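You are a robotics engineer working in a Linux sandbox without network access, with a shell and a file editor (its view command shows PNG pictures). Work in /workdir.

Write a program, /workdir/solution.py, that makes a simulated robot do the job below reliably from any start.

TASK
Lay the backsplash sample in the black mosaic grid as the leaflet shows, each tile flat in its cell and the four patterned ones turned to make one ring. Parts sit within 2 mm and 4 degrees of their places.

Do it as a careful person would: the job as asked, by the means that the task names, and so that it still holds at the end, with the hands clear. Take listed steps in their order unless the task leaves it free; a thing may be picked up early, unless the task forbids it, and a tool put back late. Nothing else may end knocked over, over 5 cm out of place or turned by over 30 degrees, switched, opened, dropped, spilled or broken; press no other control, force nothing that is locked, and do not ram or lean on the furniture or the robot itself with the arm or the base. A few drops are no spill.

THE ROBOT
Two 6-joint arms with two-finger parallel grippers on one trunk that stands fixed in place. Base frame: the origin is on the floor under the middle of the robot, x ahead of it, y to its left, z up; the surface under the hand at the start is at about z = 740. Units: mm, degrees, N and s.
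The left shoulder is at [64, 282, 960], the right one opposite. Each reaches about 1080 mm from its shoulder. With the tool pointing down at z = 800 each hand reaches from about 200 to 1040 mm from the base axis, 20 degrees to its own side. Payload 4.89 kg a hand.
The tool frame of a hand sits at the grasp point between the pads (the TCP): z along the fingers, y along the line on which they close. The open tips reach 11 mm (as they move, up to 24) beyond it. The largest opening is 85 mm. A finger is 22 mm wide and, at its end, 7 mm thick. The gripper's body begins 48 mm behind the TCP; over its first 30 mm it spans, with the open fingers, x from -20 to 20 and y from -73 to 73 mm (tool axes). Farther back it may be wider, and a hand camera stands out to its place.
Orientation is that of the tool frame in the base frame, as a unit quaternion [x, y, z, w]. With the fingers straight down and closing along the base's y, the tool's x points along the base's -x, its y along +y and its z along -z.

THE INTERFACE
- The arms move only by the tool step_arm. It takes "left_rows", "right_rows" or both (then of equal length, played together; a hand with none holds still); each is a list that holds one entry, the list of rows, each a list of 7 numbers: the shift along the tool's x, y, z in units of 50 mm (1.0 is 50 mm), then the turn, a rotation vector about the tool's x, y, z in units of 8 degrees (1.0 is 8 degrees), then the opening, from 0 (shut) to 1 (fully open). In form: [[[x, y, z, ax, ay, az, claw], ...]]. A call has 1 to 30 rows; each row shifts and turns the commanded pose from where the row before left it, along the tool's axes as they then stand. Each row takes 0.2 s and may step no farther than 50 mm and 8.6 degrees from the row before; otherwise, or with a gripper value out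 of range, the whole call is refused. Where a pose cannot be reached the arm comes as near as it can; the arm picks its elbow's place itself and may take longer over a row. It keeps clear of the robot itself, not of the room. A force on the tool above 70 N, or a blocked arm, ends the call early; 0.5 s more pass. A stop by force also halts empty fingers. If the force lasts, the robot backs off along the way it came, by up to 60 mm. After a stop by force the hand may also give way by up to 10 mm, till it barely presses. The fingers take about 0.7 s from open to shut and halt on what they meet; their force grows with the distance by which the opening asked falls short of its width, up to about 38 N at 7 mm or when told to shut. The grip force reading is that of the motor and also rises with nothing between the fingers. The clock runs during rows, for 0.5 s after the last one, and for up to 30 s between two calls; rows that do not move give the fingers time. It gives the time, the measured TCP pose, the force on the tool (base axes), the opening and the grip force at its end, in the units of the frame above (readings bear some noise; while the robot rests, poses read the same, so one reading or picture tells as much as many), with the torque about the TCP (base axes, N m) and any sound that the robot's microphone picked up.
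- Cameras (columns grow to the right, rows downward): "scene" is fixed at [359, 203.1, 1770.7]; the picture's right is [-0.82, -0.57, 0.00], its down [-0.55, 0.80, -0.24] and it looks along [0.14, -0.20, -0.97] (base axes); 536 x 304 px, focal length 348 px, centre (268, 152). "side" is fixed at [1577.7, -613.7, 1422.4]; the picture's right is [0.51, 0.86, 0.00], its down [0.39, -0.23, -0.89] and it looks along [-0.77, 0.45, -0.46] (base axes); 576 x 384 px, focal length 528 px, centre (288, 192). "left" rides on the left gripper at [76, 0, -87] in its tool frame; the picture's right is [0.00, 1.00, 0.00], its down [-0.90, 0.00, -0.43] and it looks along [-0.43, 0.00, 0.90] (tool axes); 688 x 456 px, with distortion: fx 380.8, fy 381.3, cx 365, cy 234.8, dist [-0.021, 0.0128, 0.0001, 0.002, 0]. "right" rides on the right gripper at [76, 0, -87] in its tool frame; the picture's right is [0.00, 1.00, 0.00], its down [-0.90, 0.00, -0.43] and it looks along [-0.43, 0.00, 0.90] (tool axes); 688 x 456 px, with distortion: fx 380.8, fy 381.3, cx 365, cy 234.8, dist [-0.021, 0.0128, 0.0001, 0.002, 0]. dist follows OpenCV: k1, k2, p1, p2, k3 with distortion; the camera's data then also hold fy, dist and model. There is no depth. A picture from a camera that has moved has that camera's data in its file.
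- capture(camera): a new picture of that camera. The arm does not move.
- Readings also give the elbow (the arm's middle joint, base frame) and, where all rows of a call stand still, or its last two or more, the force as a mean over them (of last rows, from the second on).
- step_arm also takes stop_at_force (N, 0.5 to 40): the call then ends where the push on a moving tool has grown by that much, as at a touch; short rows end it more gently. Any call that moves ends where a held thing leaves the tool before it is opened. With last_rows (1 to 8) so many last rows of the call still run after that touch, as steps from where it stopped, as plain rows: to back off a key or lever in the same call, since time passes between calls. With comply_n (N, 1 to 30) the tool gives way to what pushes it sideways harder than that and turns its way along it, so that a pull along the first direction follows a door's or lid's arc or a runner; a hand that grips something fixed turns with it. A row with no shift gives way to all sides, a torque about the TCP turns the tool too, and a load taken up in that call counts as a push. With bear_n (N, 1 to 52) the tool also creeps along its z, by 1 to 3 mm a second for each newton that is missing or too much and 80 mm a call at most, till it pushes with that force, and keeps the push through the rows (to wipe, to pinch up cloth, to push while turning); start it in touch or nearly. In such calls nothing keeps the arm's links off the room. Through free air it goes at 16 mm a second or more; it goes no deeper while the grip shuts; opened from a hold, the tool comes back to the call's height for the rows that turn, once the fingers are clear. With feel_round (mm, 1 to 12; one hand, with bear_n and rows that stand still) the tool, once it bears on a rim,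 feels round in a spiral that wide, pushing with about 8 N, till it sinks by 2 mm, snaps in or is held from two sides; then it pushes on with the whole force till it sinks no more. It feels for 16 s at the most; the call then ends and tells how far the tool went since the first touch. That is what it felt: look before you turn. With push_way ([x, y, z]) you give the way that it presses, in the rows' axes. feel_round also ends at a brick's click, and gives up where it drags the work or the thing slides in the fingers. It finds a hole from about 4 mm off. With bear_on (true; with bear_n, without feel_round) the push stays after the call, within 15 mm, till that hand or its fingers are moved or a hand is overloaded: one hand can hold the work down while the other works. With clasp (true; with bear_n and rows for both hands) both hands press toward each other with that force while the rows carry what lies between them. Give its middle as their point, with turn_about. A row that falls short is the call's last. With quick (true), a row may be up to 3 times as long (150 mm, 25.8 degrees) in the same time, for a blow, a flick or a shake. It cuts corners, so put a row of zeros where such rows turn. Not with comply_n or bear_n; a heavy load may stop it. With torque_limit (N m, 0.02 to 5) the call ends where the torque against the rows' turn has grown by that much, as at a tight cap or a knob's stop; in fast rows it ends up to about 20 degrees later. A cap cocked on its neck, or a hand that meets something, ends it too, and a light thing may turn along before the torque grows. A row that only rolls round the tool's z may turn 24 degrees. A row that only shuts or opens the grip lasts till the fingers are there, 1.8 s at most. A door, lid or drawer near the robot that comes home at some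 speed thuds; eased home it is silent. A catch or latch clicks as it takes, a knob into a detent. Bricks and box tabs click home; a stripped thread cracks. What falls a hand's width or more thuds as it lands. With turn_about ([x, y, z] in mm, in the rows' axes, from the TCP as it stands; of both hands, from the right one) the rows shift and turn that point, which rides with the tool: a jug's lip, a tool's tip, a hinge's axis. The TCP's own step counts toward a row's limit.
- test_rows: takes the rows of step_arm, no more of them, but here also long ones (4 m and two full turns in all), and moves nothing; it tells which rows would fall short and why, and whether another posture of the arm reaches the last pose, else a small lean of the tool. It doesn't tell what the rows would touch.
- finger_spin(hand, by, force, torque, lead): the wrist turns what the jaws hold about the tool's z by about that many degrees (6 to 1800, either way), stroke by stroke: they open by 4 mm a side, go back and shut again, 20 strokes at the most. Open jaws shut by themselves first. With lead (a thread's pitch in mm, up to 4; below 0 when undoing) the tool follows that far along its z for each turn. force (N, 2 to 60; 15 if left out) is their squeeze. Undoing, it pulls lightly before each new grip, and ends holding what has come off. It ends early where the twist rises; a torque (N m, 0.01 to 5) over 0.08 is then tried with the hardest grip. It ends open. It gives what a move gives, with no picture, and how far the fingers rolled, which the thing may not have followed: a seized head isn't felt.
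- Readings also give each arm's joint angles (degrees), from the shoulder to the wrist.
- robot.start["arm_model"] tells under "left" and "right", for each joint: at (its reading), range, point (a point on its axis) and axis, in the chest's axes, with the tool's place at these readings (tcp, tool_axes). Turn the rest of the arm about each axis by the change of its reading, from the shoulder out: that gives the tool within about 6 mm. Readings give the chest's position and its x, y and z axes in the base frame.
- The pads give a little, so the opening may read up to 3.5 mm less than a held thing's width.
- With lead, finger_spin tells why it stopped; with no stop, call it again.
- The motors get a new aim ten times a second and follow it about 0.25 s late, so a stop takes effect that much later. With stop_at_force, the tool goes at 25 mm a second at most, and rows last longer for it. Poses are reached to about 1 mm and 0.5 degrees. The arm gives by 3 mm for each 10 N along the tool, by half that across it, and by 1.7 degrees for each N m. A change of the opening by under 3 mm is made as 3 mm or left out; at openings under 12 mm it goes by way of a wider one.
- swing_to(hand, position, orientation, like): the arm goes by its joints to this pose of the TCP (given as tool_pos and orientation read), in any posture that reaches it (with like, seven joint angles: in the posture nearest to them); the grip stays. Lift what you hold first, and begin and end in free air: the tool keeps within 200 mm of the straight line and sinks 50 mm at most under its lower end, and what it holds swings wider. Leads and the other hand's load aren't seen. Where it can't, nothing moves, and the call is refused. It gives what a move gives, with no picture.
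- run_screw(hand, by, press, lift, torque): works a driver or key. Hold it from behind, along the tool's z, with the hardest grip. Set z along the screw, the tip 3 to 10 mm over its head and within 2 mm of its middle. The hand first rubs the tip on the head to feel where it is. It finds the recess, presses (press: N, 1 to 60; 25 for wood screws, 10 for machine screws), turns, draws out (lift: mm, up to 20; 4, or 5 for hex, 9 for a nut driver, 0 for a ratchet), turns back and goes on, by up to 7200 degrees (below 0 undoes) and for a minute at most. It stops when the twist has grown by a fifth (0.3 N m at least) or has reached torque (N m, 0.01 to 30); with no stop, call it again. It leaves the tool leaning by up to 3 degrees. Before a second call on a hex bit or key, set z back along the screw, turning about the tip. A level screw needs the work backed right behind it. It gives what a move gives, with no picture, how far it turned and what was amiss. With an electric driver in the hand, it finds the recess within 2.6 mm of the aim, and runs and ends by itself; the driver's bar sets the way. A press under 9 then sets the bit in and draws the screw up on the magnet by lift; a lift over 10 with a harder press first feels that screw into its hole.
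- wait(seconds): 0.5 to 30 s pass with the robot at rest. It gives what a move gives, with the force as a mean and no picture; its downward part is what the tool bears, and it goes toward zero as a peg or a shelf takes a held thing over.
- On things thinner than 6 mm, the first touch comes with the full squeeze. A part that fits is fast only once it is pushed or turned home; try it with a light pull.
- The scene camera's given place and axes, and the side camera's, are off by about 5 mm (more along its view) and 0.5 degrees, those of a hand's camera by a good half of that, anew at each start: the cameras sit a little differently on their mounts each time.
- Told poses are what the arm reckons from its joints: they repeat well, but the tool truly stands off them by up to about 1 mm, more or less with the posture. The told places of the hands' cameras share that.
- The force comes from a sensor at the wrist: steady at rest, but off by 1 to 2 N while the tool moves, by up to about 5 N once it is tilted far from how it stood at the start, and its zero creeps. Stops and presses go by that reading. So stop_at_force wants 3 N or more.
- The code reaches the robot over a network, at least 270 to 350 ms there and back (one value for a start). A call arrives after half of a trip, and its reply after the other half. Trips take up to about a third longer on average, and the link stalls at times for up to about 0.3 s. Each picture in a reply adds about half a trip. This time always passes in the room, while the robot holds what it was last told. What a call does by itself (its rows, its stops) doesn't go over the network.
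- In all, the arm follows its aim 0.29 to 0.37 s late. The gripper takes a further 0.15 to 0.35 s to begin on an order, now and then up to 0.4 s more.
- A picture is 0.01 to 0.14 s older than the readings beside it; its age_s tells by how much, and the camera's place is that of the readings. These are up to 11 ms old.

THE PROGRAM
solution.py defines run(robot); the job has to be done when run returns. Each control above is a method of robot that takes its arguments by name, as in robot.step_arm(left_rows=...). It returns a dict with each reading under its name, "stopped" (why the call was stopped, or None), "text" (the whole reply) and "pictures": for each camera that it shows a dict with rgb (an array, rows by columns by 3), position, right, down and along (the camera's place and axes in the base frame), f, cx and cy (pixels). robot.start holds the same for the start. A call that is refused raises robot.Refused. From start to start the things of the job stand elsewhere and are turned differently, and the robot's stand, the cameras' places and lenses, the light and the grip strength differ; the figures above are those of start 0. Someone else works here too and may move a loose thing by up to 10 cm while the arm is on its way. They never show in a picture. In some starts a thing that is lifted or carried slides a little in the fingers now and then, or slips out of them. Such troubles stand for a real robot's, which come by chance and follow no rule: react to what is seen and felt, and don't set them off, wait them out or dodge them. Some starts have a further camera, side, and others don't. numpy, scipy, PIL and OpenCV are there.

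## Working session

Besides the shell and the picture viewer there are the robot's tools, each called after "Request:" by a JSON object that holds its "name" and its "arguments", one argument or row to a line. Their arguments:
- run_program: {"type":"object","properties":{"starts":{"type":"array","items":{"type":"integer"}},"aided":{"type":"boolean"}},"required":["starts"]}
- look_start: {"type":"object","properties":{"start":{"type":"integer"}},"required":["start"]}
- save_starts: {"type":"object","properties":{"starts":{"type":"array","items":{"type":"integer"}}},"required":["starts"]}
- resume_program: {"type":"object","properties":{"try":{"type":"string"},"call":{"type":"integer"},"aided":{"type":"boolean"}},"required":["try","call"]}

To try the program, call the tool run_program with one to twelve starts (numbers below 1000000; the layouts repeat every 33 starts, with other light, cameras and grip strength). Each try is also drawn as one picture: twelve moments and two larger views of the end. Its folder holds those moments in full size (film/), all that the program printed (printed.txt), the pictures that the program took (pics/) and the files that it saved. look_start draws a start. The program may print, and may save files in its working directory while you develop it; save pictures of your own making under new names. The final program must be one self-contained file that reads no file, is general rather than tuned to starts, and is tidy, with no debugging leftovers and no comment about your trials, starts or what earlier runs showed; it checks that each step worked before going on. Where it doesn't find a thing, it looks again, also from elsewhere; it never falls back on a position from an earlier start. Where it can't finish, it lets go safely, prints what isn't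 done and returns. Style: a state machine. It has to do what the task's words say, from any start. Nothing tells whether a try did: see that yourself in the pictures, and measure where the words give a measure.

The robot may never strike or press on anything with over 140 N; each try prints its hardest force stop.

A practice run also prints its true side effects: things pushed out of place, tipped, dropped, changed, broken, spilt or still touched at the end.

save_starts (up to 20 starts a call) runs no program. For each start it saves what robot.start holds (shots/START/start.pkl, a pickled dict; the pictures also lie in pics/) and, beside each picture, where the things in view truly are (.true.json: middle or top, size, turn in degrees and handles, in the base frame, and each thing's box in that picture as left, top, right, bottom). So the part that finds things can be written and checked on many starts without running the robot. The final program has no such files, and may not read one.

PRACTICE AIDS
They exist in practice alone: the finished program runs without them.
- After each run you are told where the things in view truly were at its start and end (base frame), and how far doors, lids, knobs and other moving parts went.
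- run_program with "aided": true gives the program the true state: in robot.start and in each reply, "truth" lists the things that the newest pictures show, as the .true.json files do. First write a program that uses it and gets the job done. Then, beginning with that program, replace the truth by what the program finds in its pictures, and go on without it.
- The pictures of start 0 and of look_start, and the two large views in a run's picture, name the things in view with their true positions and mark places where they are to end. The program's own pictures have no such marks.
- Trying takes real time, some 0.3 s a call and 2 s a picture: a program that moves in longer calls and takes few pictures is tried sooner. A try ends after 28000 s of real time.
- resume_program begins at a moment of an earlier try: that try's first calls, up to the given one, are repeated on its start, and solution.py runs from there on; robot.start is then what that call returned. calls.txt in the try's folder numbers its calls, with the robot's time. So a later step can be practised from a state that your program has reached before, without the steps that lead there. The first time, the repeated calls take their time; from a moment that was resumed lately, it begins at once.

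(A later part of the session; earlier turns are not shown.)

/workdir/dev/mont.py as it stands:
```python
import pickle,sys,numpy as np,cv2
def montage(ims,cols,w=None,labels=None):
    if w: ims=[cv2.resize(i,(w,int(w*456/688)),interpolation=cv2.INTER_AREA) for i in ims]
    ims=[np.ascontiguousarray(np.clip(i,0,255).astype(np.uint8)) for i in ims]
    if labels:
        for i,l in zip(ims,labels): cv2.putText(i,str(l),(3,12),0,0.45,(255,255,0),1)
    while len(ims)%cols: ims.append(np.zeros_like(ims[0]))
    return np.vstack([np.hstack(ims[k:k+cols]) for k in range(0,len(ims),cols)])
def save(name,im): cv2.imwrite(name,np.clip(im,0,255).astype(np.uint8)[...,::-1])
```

View /workdir/dev/o.png

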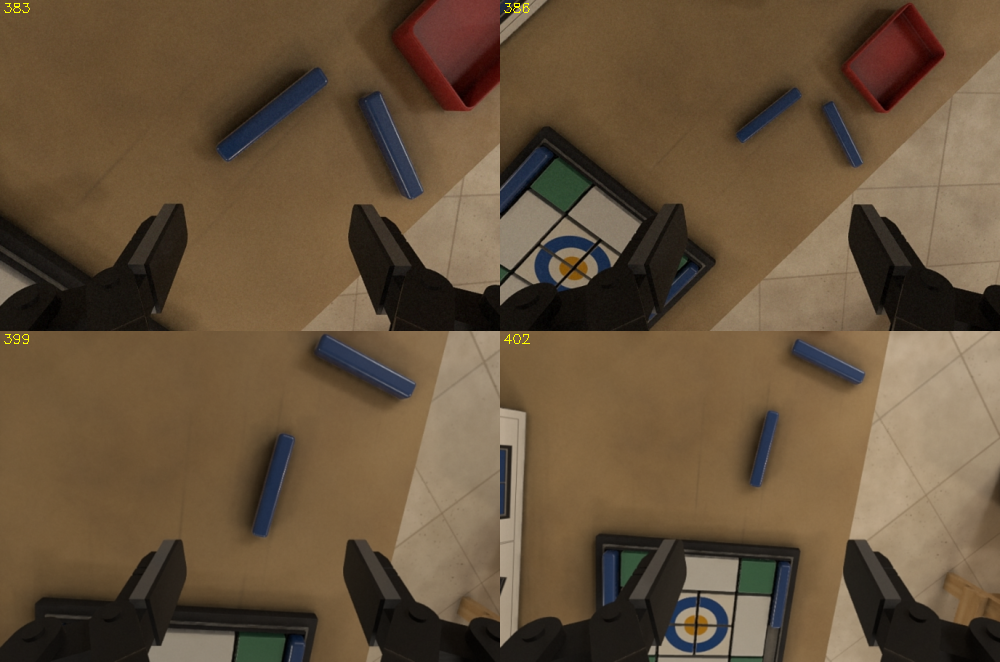

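```bash
cd /workdir/dev; wc -l parts/*; cat build.sh mk.sh; cat t12.py
```

```text
   178 parts/10_base.py
   201 parts/20_view.py
   192 parts/30_find.py
   157 parts/40_room.py
   295 parts/45_world.py
   219 parts/50_arm.py
   492 parts/60_plan.py
   507 parts/70_job.py
  2241 total
#!/bin/bash
cd /workdir/dev; cat parts/[0-9]*.py > sol.py
#!/bin/bash
# dev build: solution.py = program + logging wrapper; $1 = python dict of faults
cd /workdir/dev; ./build.sh; cat sol.py wrap.py > soldev.py; [ -n "$1" ] && echo "FAULTS.update($1)" >> soldev.py; python3 -c "import soldev" && cp soldev.py ../solution.py
import soldev016 as M, replay, pickle, sys
from soldev016 import *
from mont import *
keep=[]
_n=World.notice
def notice(self,view,reach=520.0):
    if len(M.REC.calls)>=378: keep.append((len(M.REC.calls),view,reach))
    return _n(self,view,reach)
World.notice=notice
M.run(replay.Replay(replay.rdir('21'),402)); w=M.JOB.world
ims=[]
for n,v,reach in keep:
    chart=w.chart(v,750,reach); shades=chart.shades(v.bench); g=w.grid
    for score,kind,pose in spot_tiles(chart,shades,least=0.4):
        if kind is not LINER: continue
        size=np.array(kind.size[:2]); edge,rim=outline(pose,pose[5],size+2),outline(pose,pose[5],size+22)
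        rim=rim[(chart.at(chart.seen,rim)>0.5)&(gap_to(rim,g,GRID_SIZE)>0)]
        on=chart.at(shades['bench'],rim).mean() if len(rim)>=15 else 0
        fit=fit_tile([v],kind,frame_of(pose),[4,4,0.01,1e-4,1e-4,4*DEG],4,[])
        print(n,p6(pose),f'score {score:.2f} on {on:.2f} open {w.in_open(v,edge):.2f} seen {chart.at(chart.seen,edge).mean():.2f} share {fit.share:.2f} dist {np.linalg.norm(v.eye-pose[:3]):.0f}')
    ims.append(v.rgb.astype(np.uint8))
save('o.png',montage(ims,2,500,[str(k[0]) for k in keep]))
```

```bash
cd /workdir/dev; cat parts/10_base* parts/20_view* parts/30_find*
```

```text
"""Lays the backsplash sample in the mosaic grid, in the leaflet's order.

Lengths are in mm and angles in radians. A pose of a tile or of the grid is
[x, y, z, roll, pitch, yaw] of its middle in the base frame.
"""
import itertools
from dataclasses import dataclass, replace
from functools import partial

import cv2
import numpy as np
from scipy import ndimage
from scipy.optimize import linear_sum_assignment
from scipy.spatial import ConvexHull
from scipy.spatial.transform import Rotation

DEG = np.pi / 180
UP = np.array([0.0, 0.0, 1.0])

# ---------------------------------------------------------------- the things

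TABLE_Z = 740.0
GRID_SIZE = np.array([236.0, 276.0, 20.0])
GRID_Z = TABLE_Z + GRID_SIZE[2] / 2
GRID_FLOOR = 5.0        # heights over the grid's middle
GRID_RIDGE = 9.0
GRID_PLATE = 2.0
RIB_FOOT = 1.55         # half widths of a rib
RIB_CREST = 0.4


@dataclass(frozen=True)
class Kind:
    name: str
    colour: str
    size: tuple
    rounding: float
    turns: int          # in how many ways it looks the same from above


PATTERNED = Kind("patterned", "white", (48.0, 48.0, 10.0), 1.5, 1)
WHITE = Kind("long white", "white", (100.0, 48.0, 10.0), 1.5, 2)
GREEN = Kind("green", "green", (48.0, 48.0, 10.0), 1.5, 4)
LINER = Kind("blue liner", "blue", (100.0, 16.0, 16.0), 3.0, 2)
KINDS = (PATTERNED, WHITE, GREEN, LINER)
DOT_RADIUS, ARC_RADIUS, ARC_WIDTH = 13.7, 34.8, 16.4    # the pattern, from its yellow corner

# The leaflet's steps: kind, x, y and yaw in the grid. A patterned tile has its
# yellow corner at its own (-x, -y), so these yaws turn the arcs into one ring.
PLAN = (
    [(PATTERNED, 26 * sx, 26 * sy, q * 90 * DEG)
     for q, (sx, sy) in enumerate([(1, 1), (-1, 1), (-1, -1), (1, -1)])]
    + [(WHITE, 0, 78 * s, 0.0) for s in (1, -1)]
    + [(WHITE, 78 * s, 0, 90 * DEG) for s in (1, -1)]
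    + [(GREEN, 78 * sx, 78 * sy, 0.0) for sx in (1, -1) for sy in (1, -1)]
    + [(LINER, 52 * sx, 114 * sy, 0.0) for sx in (1, -1) for sy in (1, -1)]
)

RIBS = (
    [((104 * s, -124), (104 * s, 124)) for s in (1, -1)]
    + [((52 * s, -104), (52 * s, 104)) for s in (1, -1)]
    + [((0, 104 * s), (0, 124 * s)) for s in (1, -1)]
    + [((-104, y * s), (104, y * s)) for y in (52, 104, 124) for s in (1, -1)]
    + [((0, -52), (0, 52)), ((-52, 0), (52, 0))]
)

# ------------------------------------------------------------------ geometry


def unit(v):
    v = np.asarray(v, float)
    return v / np.maximum(np.linalg.norm(v, axis=-1, keepdims=True), 1e-12)


def wrap(angle, period=2 * np.pi):
    return (angle + period / 2) % period - period / 2


def heading(angle):
    return np.stack([np.cos(angle), np.sin(angle)], -1)


def turned(xy, angle):
    xy = np.asarray(xy, float)
    c, s = np.cos(angle), np.sin(angle)
    return np.stack([c * xy[..., 0] - s * xy[..., 1], s * xy[..., 0] + c * xy[..., 1]], -1)


def frame_of(pose):
    """The 4 x 4 matrix of a pose."""
    frame = np.eye(4)
    frame[:3, :3] = Rotation.from_euler("xyz", pose[3:6]).as_matrix()
    frame[:3, 3] = pose[:3]
    return frame


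def pose_of(frame):
    return np.r_[frame[:3, 3], Rotation.from_matrix(frame[:3, :3]).as_euler("xyz")]


def apply(frame, points):
    return points @ frame[:3, :3].T + frame[:3, 3]


def box(frame, size, centre=(0, 0, 0)):
    """A solid that can hide things from a camera."""
    return frame @ frame_of([*centre, 0, 0, 0]), np.asarray(size, float) / 2


def outline(xy, yaw, size, step=4.0):
    """Points round a rectangle."""
    a, b = size[0] / 2, size[1] / 2
    corners = np.array([(a, b), (-a, b), (-a, -b), (a, -b), (a, b)])
    points = [np.linspace(p, q, int(np.linalg.norm(q - p) / step) + 2)
              for p, q in zip(corners, corners[1:])]
    return np.asarray(xy[:2]) + turned(np.vstack(points), yaw)


def patch(xs, ys, step=2.0):
    """Points that cover a rectangle between these bounds."""
    axes = [np.linspace(a, b, int(abs(b - a) / step) + 2) for a, b in (xs, ys)]
    return np.stack(np.meshgrid(*axes), -1).reshape(-1, 2)


def gap_to(points, pose, size):
    """How far the points lie outside a rectangle (negative inside)."""
    over = np.abs(turned(points - pose[:2], -pose[5])) - np.asarray(size[:2]) / 2
    return np.linalg.norm(np.maximum(over, 0), axis=-1) + np.minimum(over.max(-1), 0)


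def rib_distance(xy):
    """How far points of the grid lie from the nearest rib's middle line."""
    return np.min([gap_to(xy - np.add(start, end) / 2, np.zeros(6), np.abs(np.subtract(end, start)))
                   for start, end in RIBS], 0)


def seat_in_grid(cell):
    """The pose, in the grid's frame, of a tile that sits in a cell."""
    kind, x, y, yaw = PLAN[cell]
    return np.array([x, y, GRID_FLOOR + kind.size[2] / 2, 0, 0, yaw])


def misfit(kind, frame, seat):
    """How far a tile's corners are from those of its seat, whichever way round it may lie there."""
    x, y, _, _, _, yaw = pose_of(np.linalg.inv(seat) @ frame)
    corners = np.array([(1, 1), (1, -1), (-1, 1), (-1, -1)]) * kind.size[:2] / 2
    return np.abs(turned(corners, wrap(yaw, 2 * np.pi / kind.turns)) - corners + (x, y)).max()


def tip_length(width):
    """How far the finger tips reach beyond the TCP at an opening."""
    return np.interp(width, [0, 17, 34, 48, 60, 73, 85], [23.7, 23.8, 22.9, 21.2, 18.7, 15.3, 10.7])


def gripper_boxes(tool, width):
    tip, half = tip_length(width), width / 2
    boxes = []
    for s in (1, -1):
        boxes += [box(tool, (25, 9.5, 42), (0, s * (half + 3.7), tip - 20)),
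                  box(tool, (19, 11, 30), (0, s * (half + 10), tip - 32)),
                  box(tool, (32, 30, 30), (0, s * (half + 18), tip - 55)),
                  box(tool, (40, 70, 30), (0, s * (half + 40), -54))]
    return boxes


def robust_solve(residuals, start, mean, sigma, scale, rounds=4):
    """Least squares that disregards outliers, with a prior on every unknown."""
    x = np.array(start, float)
    steps = np.minimum(sigma, 1.0) * 1e-3
    for _ in range(rounds):
        r = residuals(x)
        slopes = np.stack([(residuals(x + d) - r) / s for d, s in zip(np.diag(steps), steps)], 1)
        weight = 1 / (1 + (r / scale) ** 2) ** 2 / max(scale, 1.0) ** 2
        normal = slopes.T @ (slopes * weight[:, None]) + np.diag(1 / sigma ** 2)
        x -= np.linalg.solve(normal, slopes.T @ (weight * r) + (x - mean) / sigma ** 2)
    return x, np.sqrt(np.diag(np.linalg.inv(normal)))


# -------------------------------------------------------------------- seeing

GLINT = 0.07    # the share of a tile's rounded edge that only mirrors its surroundings


def camera_frame(picture):
    frame = np.eye(4)
    axes = np.array([picture["right"], picture["down"], picture["along"]], float).T
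    frame[:3, :3] = Rotation.from_matrix(axes).as_matrix()
    frame[:3, 3] = picture["position"]
    return frame


class View:
    """A picture with its camera; `mount` corrects the camera's told place."""

    def __init__(self, picture, mount=np.zeros(6), tool=None, width=85.0, bench=None):
        self.rgb = np.asarray(picture["rgb"], np.float32)
        self.grey = self.rgb.mean(2)
        self.focal = np.array([picture["f"], picture.get("fy", picture["f"])], float)
        self.centre = np.array([picture["cx"], picture["cy"]], float) - 0.5
        self.dist = np.array(picture.get("dist", np.zeros(5)), float)
        self.told = camera_frame(picture)
        self.tool, self.bench = tool, bench
        self.blockers = [] if tool is None else gripper_boxes(tool, width)
        self.remount(mount)

    def remount(self, mount):
        self.frame = self.told @ frame_of(mount)

    @property
    def eye(self):
        return self.frame[:3, 3]

    def depth(self, points):
        return (points - self.eye) @ self.frame[:3, 2]

    def project(self, points):
        local = (points - self.eye) @ self.frame[:3, :3]
        z = np.maximum(local[..., 2], 1e-3)
        x, y = np.clip(local[..., 0] / z, -3, 3), np.clip(local[..., 1] / z, -3, 3)
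        k1, k2, p1, p2, k3 = self.dist
        r = x * x + y * y
        radial = 1 + r * (k1 + r * (k2 + r * k3))
        bent = np.stack([x * radial + 2 * p1 * x * y + p2 * (r + 2 * x * x),
                         y * radial + 2 * p2 * x * y + p1 * (r + 2 * y * y)], -1)
        return bent * self.focal + self.centre

    def rays(self, pixels):
        """Directions through the pixels, each one mm deep."""
        matrix = np.array([[self.focal[0], 0, self.centre[0]], [0, self.focal[1], self.centre[1]], [0, 0, 1]])
        flat = cv2.undistortPoints(np.asarray(pixels, float).reshape(-1, 1, 2), matrix, self.dist)[:, 0]
        return np.c_[flat, np.ones(len(flat))] @ self.frame[:3, :3].T

    def sees(self, points, others=(), border=4):
        """Which points lie in the picture and behind none of the solids."""
        pixels = self.project(points)
        limit = np.array(self.grey.shape[::-1]) - 1 - border
        seen = (pixels >= border).all(-1) & (pixels <= limit).all(-1) & (self.depth(points) > 20)
        for frame, half in itertools.chain(self.blockers, others):
            origin = (self.eye - frame[:3, 3]) @ frame[:3, :3]
            way = (points[seen] - self.eye) @ frame[:3, :3] + 1e-9
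            a, b = (-half - origin) / way, (half - origin) / way
            enter, leave = np.minimum(a, b).max(-1), np.maximum(a, b).min(-1)
            seen[seen] = (enter > leave) | (enter > 1) | (leave < 0)
        return seen

    def sample(self, image, pixels):
        pixels = np.asarray(pixels, np.float32)
        return cv2.remap(image, pixels[..., 0], pixels[..., 1], cv2.INTER_LINEAR,
                         borderMode=cv2.BORDER_REPLICATE)


@dataclass
class Edges:
    """Points of a body's outline with the lines on which a picture shows them."""
    view: View
    points: np.ndarray
    found: np.ndarray
    normals: np.ndarray
    sought: int

    def misses(self, frame):
        return ((self.view.project(apply(frame, self.points)) - self.found) * self.normals).sum(-1)


def trace(view, frame, contour, contrast, reach, others):
    """Looks across a predicted outline for the nearest clear edge.

    The contour gives points, tangents and outward directions in the body's
    frame; `contrast` turns colour profiles into edge strengths (1 is clear).
    """
    points, tangents, outward = contour
    seen = view.sees(apply(frame, points), others) & view.sees(apply(frame, points + outward + 0.5 * UP), others)
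    points, tangents, outward = points[seen], tangents[seen], outward[seen]
    if len(points) == 0:
        return Edges(view, points, points[:, :2], points[:, :2], 0)
    at = view.project(apply(frame, points))
    along = unit(view.project(apply(frame, points + tangents)) - at)
    normals = along[:, ::-1] * [1, -1]
    normals *= np.sign(((view.project(apply(frame, points + outward)) - at) * normals).sum(-1))[:, None]
    offsets = np.arange(-reach - 1.5, reach + 1.6, 0.5)
    across = at[:, None] + offsets[:, None] * normals[:, None]
    profiles = np.mean([view.sample(view.rgb, across + k * along[:, None]) for k in (-1.5, 0, 1.5)], 0)
    strength = contrast(profiles[:, :-4], profiles[:, 4:])
    offsets = offsets[2:-2]
    middle = strength[:, 1:-1]
    peaks = (middle >= strength[:, :-2]) & (middle > strength[:, 2:]) & (middle > 1)
    merit = np.where(peaks, np.sqrt(np.abs(middle)) * np.exp(-0.5 * (offsets[1:-1] / reach) ** 2), 0)
    rows, best = np.flatnonzero(merit.max(1) > 0), merit.argmax(1) + 1
    before, top, after = (strength[rows, best[rows] + k] for k in (-1, 0, 1))
    shift = offsets[best[rows]] + 0.25 * (before - after) / (before - 2 * top + after)
    return Edges(view, points[rows], at[rows] + shift[:, None] * normals[rows], normals[rows], len(points))


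@dataclass
class Fit:
    frame: np.ndarray
    spread: np.ndarray
    support: int        # outline points that the pictures bear out
    share: float        # of those in sight
    edges: list

    @property
    def pose(self):
        return pose_of(self.frame)


def fit_outline(views, contour_for, contrast, guess, sigma, slack, others=()):
    """Moves a body from a guessed frame, by about `slack` mm at most, till its outline meets the pictures'."""
    sigma, shift = np.array(sigma, float), np.zeros(6)

    def misses(x):
        return np.concatenate([e.misses(guess @ frame_of(x)) for e in edges])

    for share in (1, 0.6, 0.35, 0, 0):
        frame, edges, scale = guess @ frame_of(shift), [], 0
        for view in views:
            eye = (view.eye - frame[:3, 3]) @ frame[:3, :3]
            reach = max(2.0, round(share * slack * view.focal[0] / np.linalg.norm(eye)))
            edges.append(trace(view, frame, contour_for(eye), contrast, reach, others))
            scale = max(scale, reach * 0.5)
        if sum(len(e.points) for e in edges) < 8:
            return Fit(guess, sigma, 0, 0.0, [])
        shift, spread = robust_solve(misses, shift, np.zeros(6), sigma, scale, rounds=3)
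    support = int((np.abs(misses(shift)) < 1.0).sum())
    return Fit(guess @ frame_of(shift), spread, support, support / sum(e.sought for e in edges), edges)


def joined(contours):
    return tuple(np.vstack(parts) for parts in zip(*contours))


def line_contour(start, end, count, trim, side, profile, eye):
    """One side of a long straight body: of its cross-section's corners, given
    as (outward, up), the one that stands out farthest as seen from the eye."""
    start, end = np.array([*start, 0.0]), np.array([*end, 0.0])
    tangent, length = unit(end - start), np.linalg.norm(end - start)
    outward = side * np.array([tangent[1], -tangent[0], 0])
    eye_out, eye_up = (eye - start) @ outward, eye[2]
    out, up = max(profile, key=lambda c: (c[0] - eye_out) / (eye_up - c[1]))
    points = start + np.linspace(trim, length - trim, count)[:, None] * tangent + out * outward + up * UP
    return points, np.tile(tangent, (count, 1)), np.tile(outward, (count, 1))


def rim_contour(size, count, trim, profile, eye):
    """The four sides of a rectangular body."""
    a, b = size[0] / 2, size[1] / 2
    corners = [(a, b), (-a, b), (-a, -b), (a, -b), (a, b)]
    return joined(line_contour(start, end, count, trim, 1, profile, eye) for start, end in zip(corners, corners[1:]))


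def tile_contour(kind, eye):
    r, c = kind.rounding, kind.size[2] / 2
    profile = [(r * (np.cos(t) - 1 - GLINT), s * (c - r + r * np.sin(t)))
               for s in (1, -1) for t in np.linspace(0, np.pi / 2, 7)]
    return rim_contour(kind.size, 8 if kind is LINER else 18, r + 1.5, profile, eye)


def grid_contour(filled, eye):
    """The grid's rim and its ribs; in filled cells, the upper edges of the tiles in place of the ribs."""
    profile = [(RIB_FOOT, GRID_FLOOR), (RIB_CREST, GRID_RIDGE)]
    ribs = joined(line_contour(start, end, int(np.hypot(*np.subtract(end, start)) / 5) - 1, 5.0, side, profile, eye)
                  for start, end in RIBS for side in (1, -1))
    parts = [rim_contour(GRID_SIZE, 62, 5.0, [(0, -GRID_SIZE[2] / 2), (0, GRID_PLATE)], eye)]
    for cell in filled:
        kind, pose = PLAN[cell][0], seat_in_grid(cell)
        bare = gap_to(ribs[0][:, :2] + 2 * ribs[2][:, :2], pose, kind.size) > 1
        ribs = tuple(part[bare] for part in ribs)
        frame = frame_of(pose)
        points, tangents, outward = tile_contour(kind, (eye - pose[:3]) @ frame[:3, :3])
        upper = np.flatnonzero(points[:, 2] > 0)[::1 if kind is LINER else 2]
        parts.append((apply(frame, points[upper]), tangents[upper] @ frame[:3, :3].T, -outward[upper] @ frame[:3, :3].T))
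    return joined([ribs, *parts])


def dark_to_light(inner, outer):
    inner, outer = inner.mean(-1), outer.mean(-1)
    return (outer - inner) / 7.0 * (outer > 1.15 * inner)


def colour_change(inner, outer):
    level = (inner + outer).mean(1, keepdims=True) / 2 + 10
    change = (outer - inner) / level
    light = change.mean(-1)
    tint = np.linalg.norm(change - light[..., None], axis=-1)
    return np.hypot(light / 0.12, tint / 0.05)


def blue_to_other(inner, outer):
    def blueness(rgb):
        rest = rgb[..., :2].max(-1)
        return np.tanh(10 * (rgb[..., 2] - rest) / (rgb[..., 2] + rest + 20))

    return (blueness(inner) - blueness(outer)) / 0.45


def colour_ends(kind, inner, outer):
    """An edge only where a tile's own colour gives way to the grid's greys."""
    level = (inner + outer).mean((1, 2))[:, None] / 2 + 10
    if kind.colour == "white":
        drop = (inner - outer).mean(-1)
        if kind is PATTERNED:
            drop += np.ptp(inner, axis=-1) - np.ptp(outer, axis=-1)
        return drop / level / 0.12
    tint = (-0.5, 1, -0.5) if kind is GREEN else (-0.5, -0.5, 1)
    return (inner - outer) @ tint / level / 0.06 * ramp(outer @ tint / (outer.mean(-1) + 10), 0.45, 0.2)


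def fit_tile(views, kind, guess, sigma, slack, others=(), contrast=None):
    contrast = contrast or (blue_to_other if kind is LINER else colour_change)
    return fit_outline(views, partial(tile_contour, kind), contrast, guess, sigma, slack, others)


def best_fit(fits, enough=0.9):
    """The first of the fits that no later one clearly betters."""
    best = None
    for fit in fits:
        if best is None or fit.share > best.share + 0.04:
            best = fit
        if best.share > enough:
            break
    return best


def fit_grid(views, pose, slack, others=(), loose=1.0, filled=()):
    sigma = [slack, slack, 0.4 * loose, 0.15 * DEG * loose, 0.15 * DEG * loose, slack / 150]
    level = frame_of([pose[0], pose[1], GRID_Z, 0, 0, pose[5]])
    return fit_outline(views, partial(grid_contour, filled), dark_to_light, level, sigma, slack, others)


def solve_mount(fits):
    """The error of a hand camera's told place, from its pictures of one unmoved grid."""
    edges = [fit.edges[0] for fit in fits]
    x, y, _, _, _, yaw = fits[0].pose

    def misses(unknowns):
        for e in edges:
            e.view.remount(unknowns[:6])
        return np.concatenate([e.misses(frame_of(unknowns[6:])) for e in edges])

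    mean = np.r_[np.zeros(6), x, y, GRID_Z, 0, 0, yaw]
    sigma = np.array([0.6, 0.6, 0.8, 0.002, 0.002, 0.002, 10, 10, 0.02, 1e-4, 1e-4, 0.1])
    solution = robust_solve(misses, mean, mean, sigma, 6.0)[0]
    solution = robust_solve(misses, solution, mean, sigma, 1.5, rounds=6)[0]
    return solution[:6], solution[6:], np.median(np.abs(misses(solution)))


def bench_colour(view, grid):
    """The colour of the bench round the grid in this picture, if enough of it shows."""
    ring = np.vstack([outline(grid, grid[5], GRID_SIZE[:2] + more) for more in (40, 80, 120)])
    ring = np.c_[ring, np.full(len(ring), TABLE_Z)]
    ring = ring[view.sees(ring)]
    if len(ring) < 300:
        return None
    colours = view.sample(view.rgb, view.project(ring)[None])[0]
    tan = colours[:, 2] < 0.8 * colours[:, 0]
    return np.median(colours[tan], 0) if tan.mean() > 0.4 else None


def ramp(values, zero, one):
    return np.clip((values - zero) / (one - zero), 0, 1).astype(np.float32)


def shades_of(rgb, bench):
    """How much each spot looks like each colour, judged against the bench's."""
    logs = np.log(rgb + 8) - np.log(bench + 8)
    greener, bluer = logs[..., 1] - logs[..., 0] - 0.14, logs[..., 2] - logs[..., 0] - 0.39
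    light = logs.mean(-1)
    return {
        "white": ramp(np.hypot(2 * greener, bluer), 0.3, 0.15) * ramp(light, 0.05, 0.25),
        "green": ramp(np.minimum(greener - 0.55 * bluer, greener), 0.04, 0.16) * ramp(light, -1.0, -0.7),
        "blue": ramp(np.minimum(bluer - greener, bluer), 0.05, 0.22) * ramp(light, -1.2, -0.9),
        "yellow": ramp(bluer, -0.55, -0.9),
        "bench": ramp(np.hypot(2 * (greener + 0.14), bluer + 0.39), 0.26, 0.14) * ramp(light, -0.9, -0.6),
    }


class Chart:
    """A picture redrawn as seen from straight above, true for things at height z."""

    def __init__(self, view, z, low, high, pitch, hidden=None, reach=1500.0):
        self.pitch, self.low = pitch, np.asarray(low, float)
        axes = [np.arange(a, b, pitch) for a, b in zip(low, high)]
        self.xy = np.stack(np.meshgrid(*axes, indexing="ij"), -1)
        points = np.dstack([self.xy, np.full(self.xy.shape[:2], z)])
        self.seen = view.sees(points, border=2) & (np.linalg.norm(points - view.eye, axis=-1) < reach)
        if hidden:
            self.seen &= ~hidden(view.eye, points)
        blur = max(0.5, 0.35 * pitch * view.focal[0] / (view.eye[2] - z))
        self.rgb = view.sample(cv2.GaussianBlur(view.rgb, (0, 0), blur), view.project(points))

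    def shades(self, bench):
        return {name: shade * self.seen for name, shade in shades_of(self.rgb, bench).items()}

    def at(self, layer, xy):
        """A layer's values at these places; 0 off the chart."""
        cells = (np.asarray(xy) - self.low) / self.pitch
        return ndimage.map_coordinates(layer.astype(np.float32), np.moveaxis(cells, -1, 0), order=1)

    def match(self, layers, stencil, radius, period, step):
        """For each spot, the best score of a stencil laid on it, and its yaw."""
        half = np.arange(-int(radius / self.pitch), int(radius / self.pitch) + 1) * self.pitch
        around = np.stack(np.meshgrid(half, half, indexing="ij"), -1)
        yaws = np.arange(0, period, step)
        scores = np.array([sum(cv2.filter2D(layers[name], -1, weights.astype(np.float32),
                                            borderType=cv2.BORDER_CONSTANT)
                               for name, weights in stencil(turned(around, -yaw)).items()) for yaw in yaws])
        return scores.max(0), yaws[scores.argmax(0)]


def evenly(weights):
    return weights / weights.sum()


def grid_stencil(xy):
    inside = -gap_to(xy, np.zeros(6), GRID_SIZE)
    rib = rib_distance(xy)
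    frame = (inside > 2) & (inside < 14)
    lines = ramp(rib, 5, 1) * (inside > 18)
    light = ((rib > 7) & (inside > 18), (inside < -4) & (inside > -16))
    return {"light": (evenly(light[0]) + evenly(light[1]) - evenly(frame) - evenly(lines)) / 2}


def find_grid(view, low, high):
    """The most grid-like place in a picture: its score and pose."""
    chart = Chart(view, GRID_Z + GRID_FLOOR, low, high, 4.0)
    logs = np.log(chart.rgb.mean(-1) + 8)
    seen = chart.seen.astype(np.float32)
    around = cv2.GaussianBlur(logs * seen, (0, 0), 3) / (cv2.GaussianBlur(seen, (0, 0), 3) + 1e-3)
    light = np.clip((logs - around) / 0.15, -1, 1) * seen
    scores, yaws = chart.match({"light": light}, grid_stencil, 204, np.pi, 2.5 * DEG)
    best = np.unravel_index(scores.argmax(), scores.shape)
    return scores[best], np.array([*chart.xy[best], GRID_Z, 0, 0, yaws[best]])


def tile_stencil(kind, xy):
    gap = gap_to(xy, np.zeros(6), kind.size)
    inside = ramp(gap, 1, -4)
    wide = 4.0 if kind is LINER else 0.0
    rim = evenly(ramp(gap - wide, 0, 5) * ramp(gap - wide, 11, 8))
    if kind is not PATTERNED:
        return {kind.colour: evenly(inside) - rim}
    radius = np.linalg.norm(xy + np.array(kind.size[:2]) / 2, axis=-1)
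    arc = np.abs(radius - ARC_RADIUS) - ARC_WIDTH / 2
    white = evenly(inside * ramp(np.minimum(arc, radius - DOT_RADIUS), -1, 2))
    blue, yellow = evenly(inside * ramp(arc, 1, -2)), evenly(inside * ramp(radius - DOT_RADIUS, 1, -2))
    return {"white": 0.45 * white - 0.2 * blue - 0.3 * rim, "blue": 0.45 * blue - 0.3 * white - 0.3 * rim,
            "yellow": 0.2 * yellow}


def lying(kind, xy, yaw):
    """The pose of a tile that lies on the bench."""
    return np.array([xy[0], xy[1], TABLE_Z + kind.size[2] / 2, 0, 0, yaw])


def spot_tiles(chart, shades, kinds=KINDS, least=0.55):
    """Rough places of the tiles in a chart, the clearest first: score, kind and pose."""
    found = []
    for kind in kinds:
        scores, yaws = chart.match(shades, partial(tile_stencil, kind), np.hypot(*kind.size[:2]) / 2 + 12,
                                   2 * np.pi / kind.turns, (5 if kind.size[0] > 60 else 7.5) * DEG)
        peaks = (scores > least) & (scores == ndimage.maximum_filter(scores, int(30 / chart.pitch)))
        found += [(score, kind, lying(kind, xy, yaw))
                  for score, xy, yaw in zip(scores[peaks], chart.xy[peaks], yaws[peaks])]
    kept = []
    for score, kind, pose in sorted(found, key=lambda f: -f[0]):
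        core = outline(pose, pose[5], np.array(kind.size[:2]) / 2)
        if all(gap_to(core, other, k.size).min() > 0 for _, k, other in kept):
            kept.append((score, kind, pose))
    return kept
```

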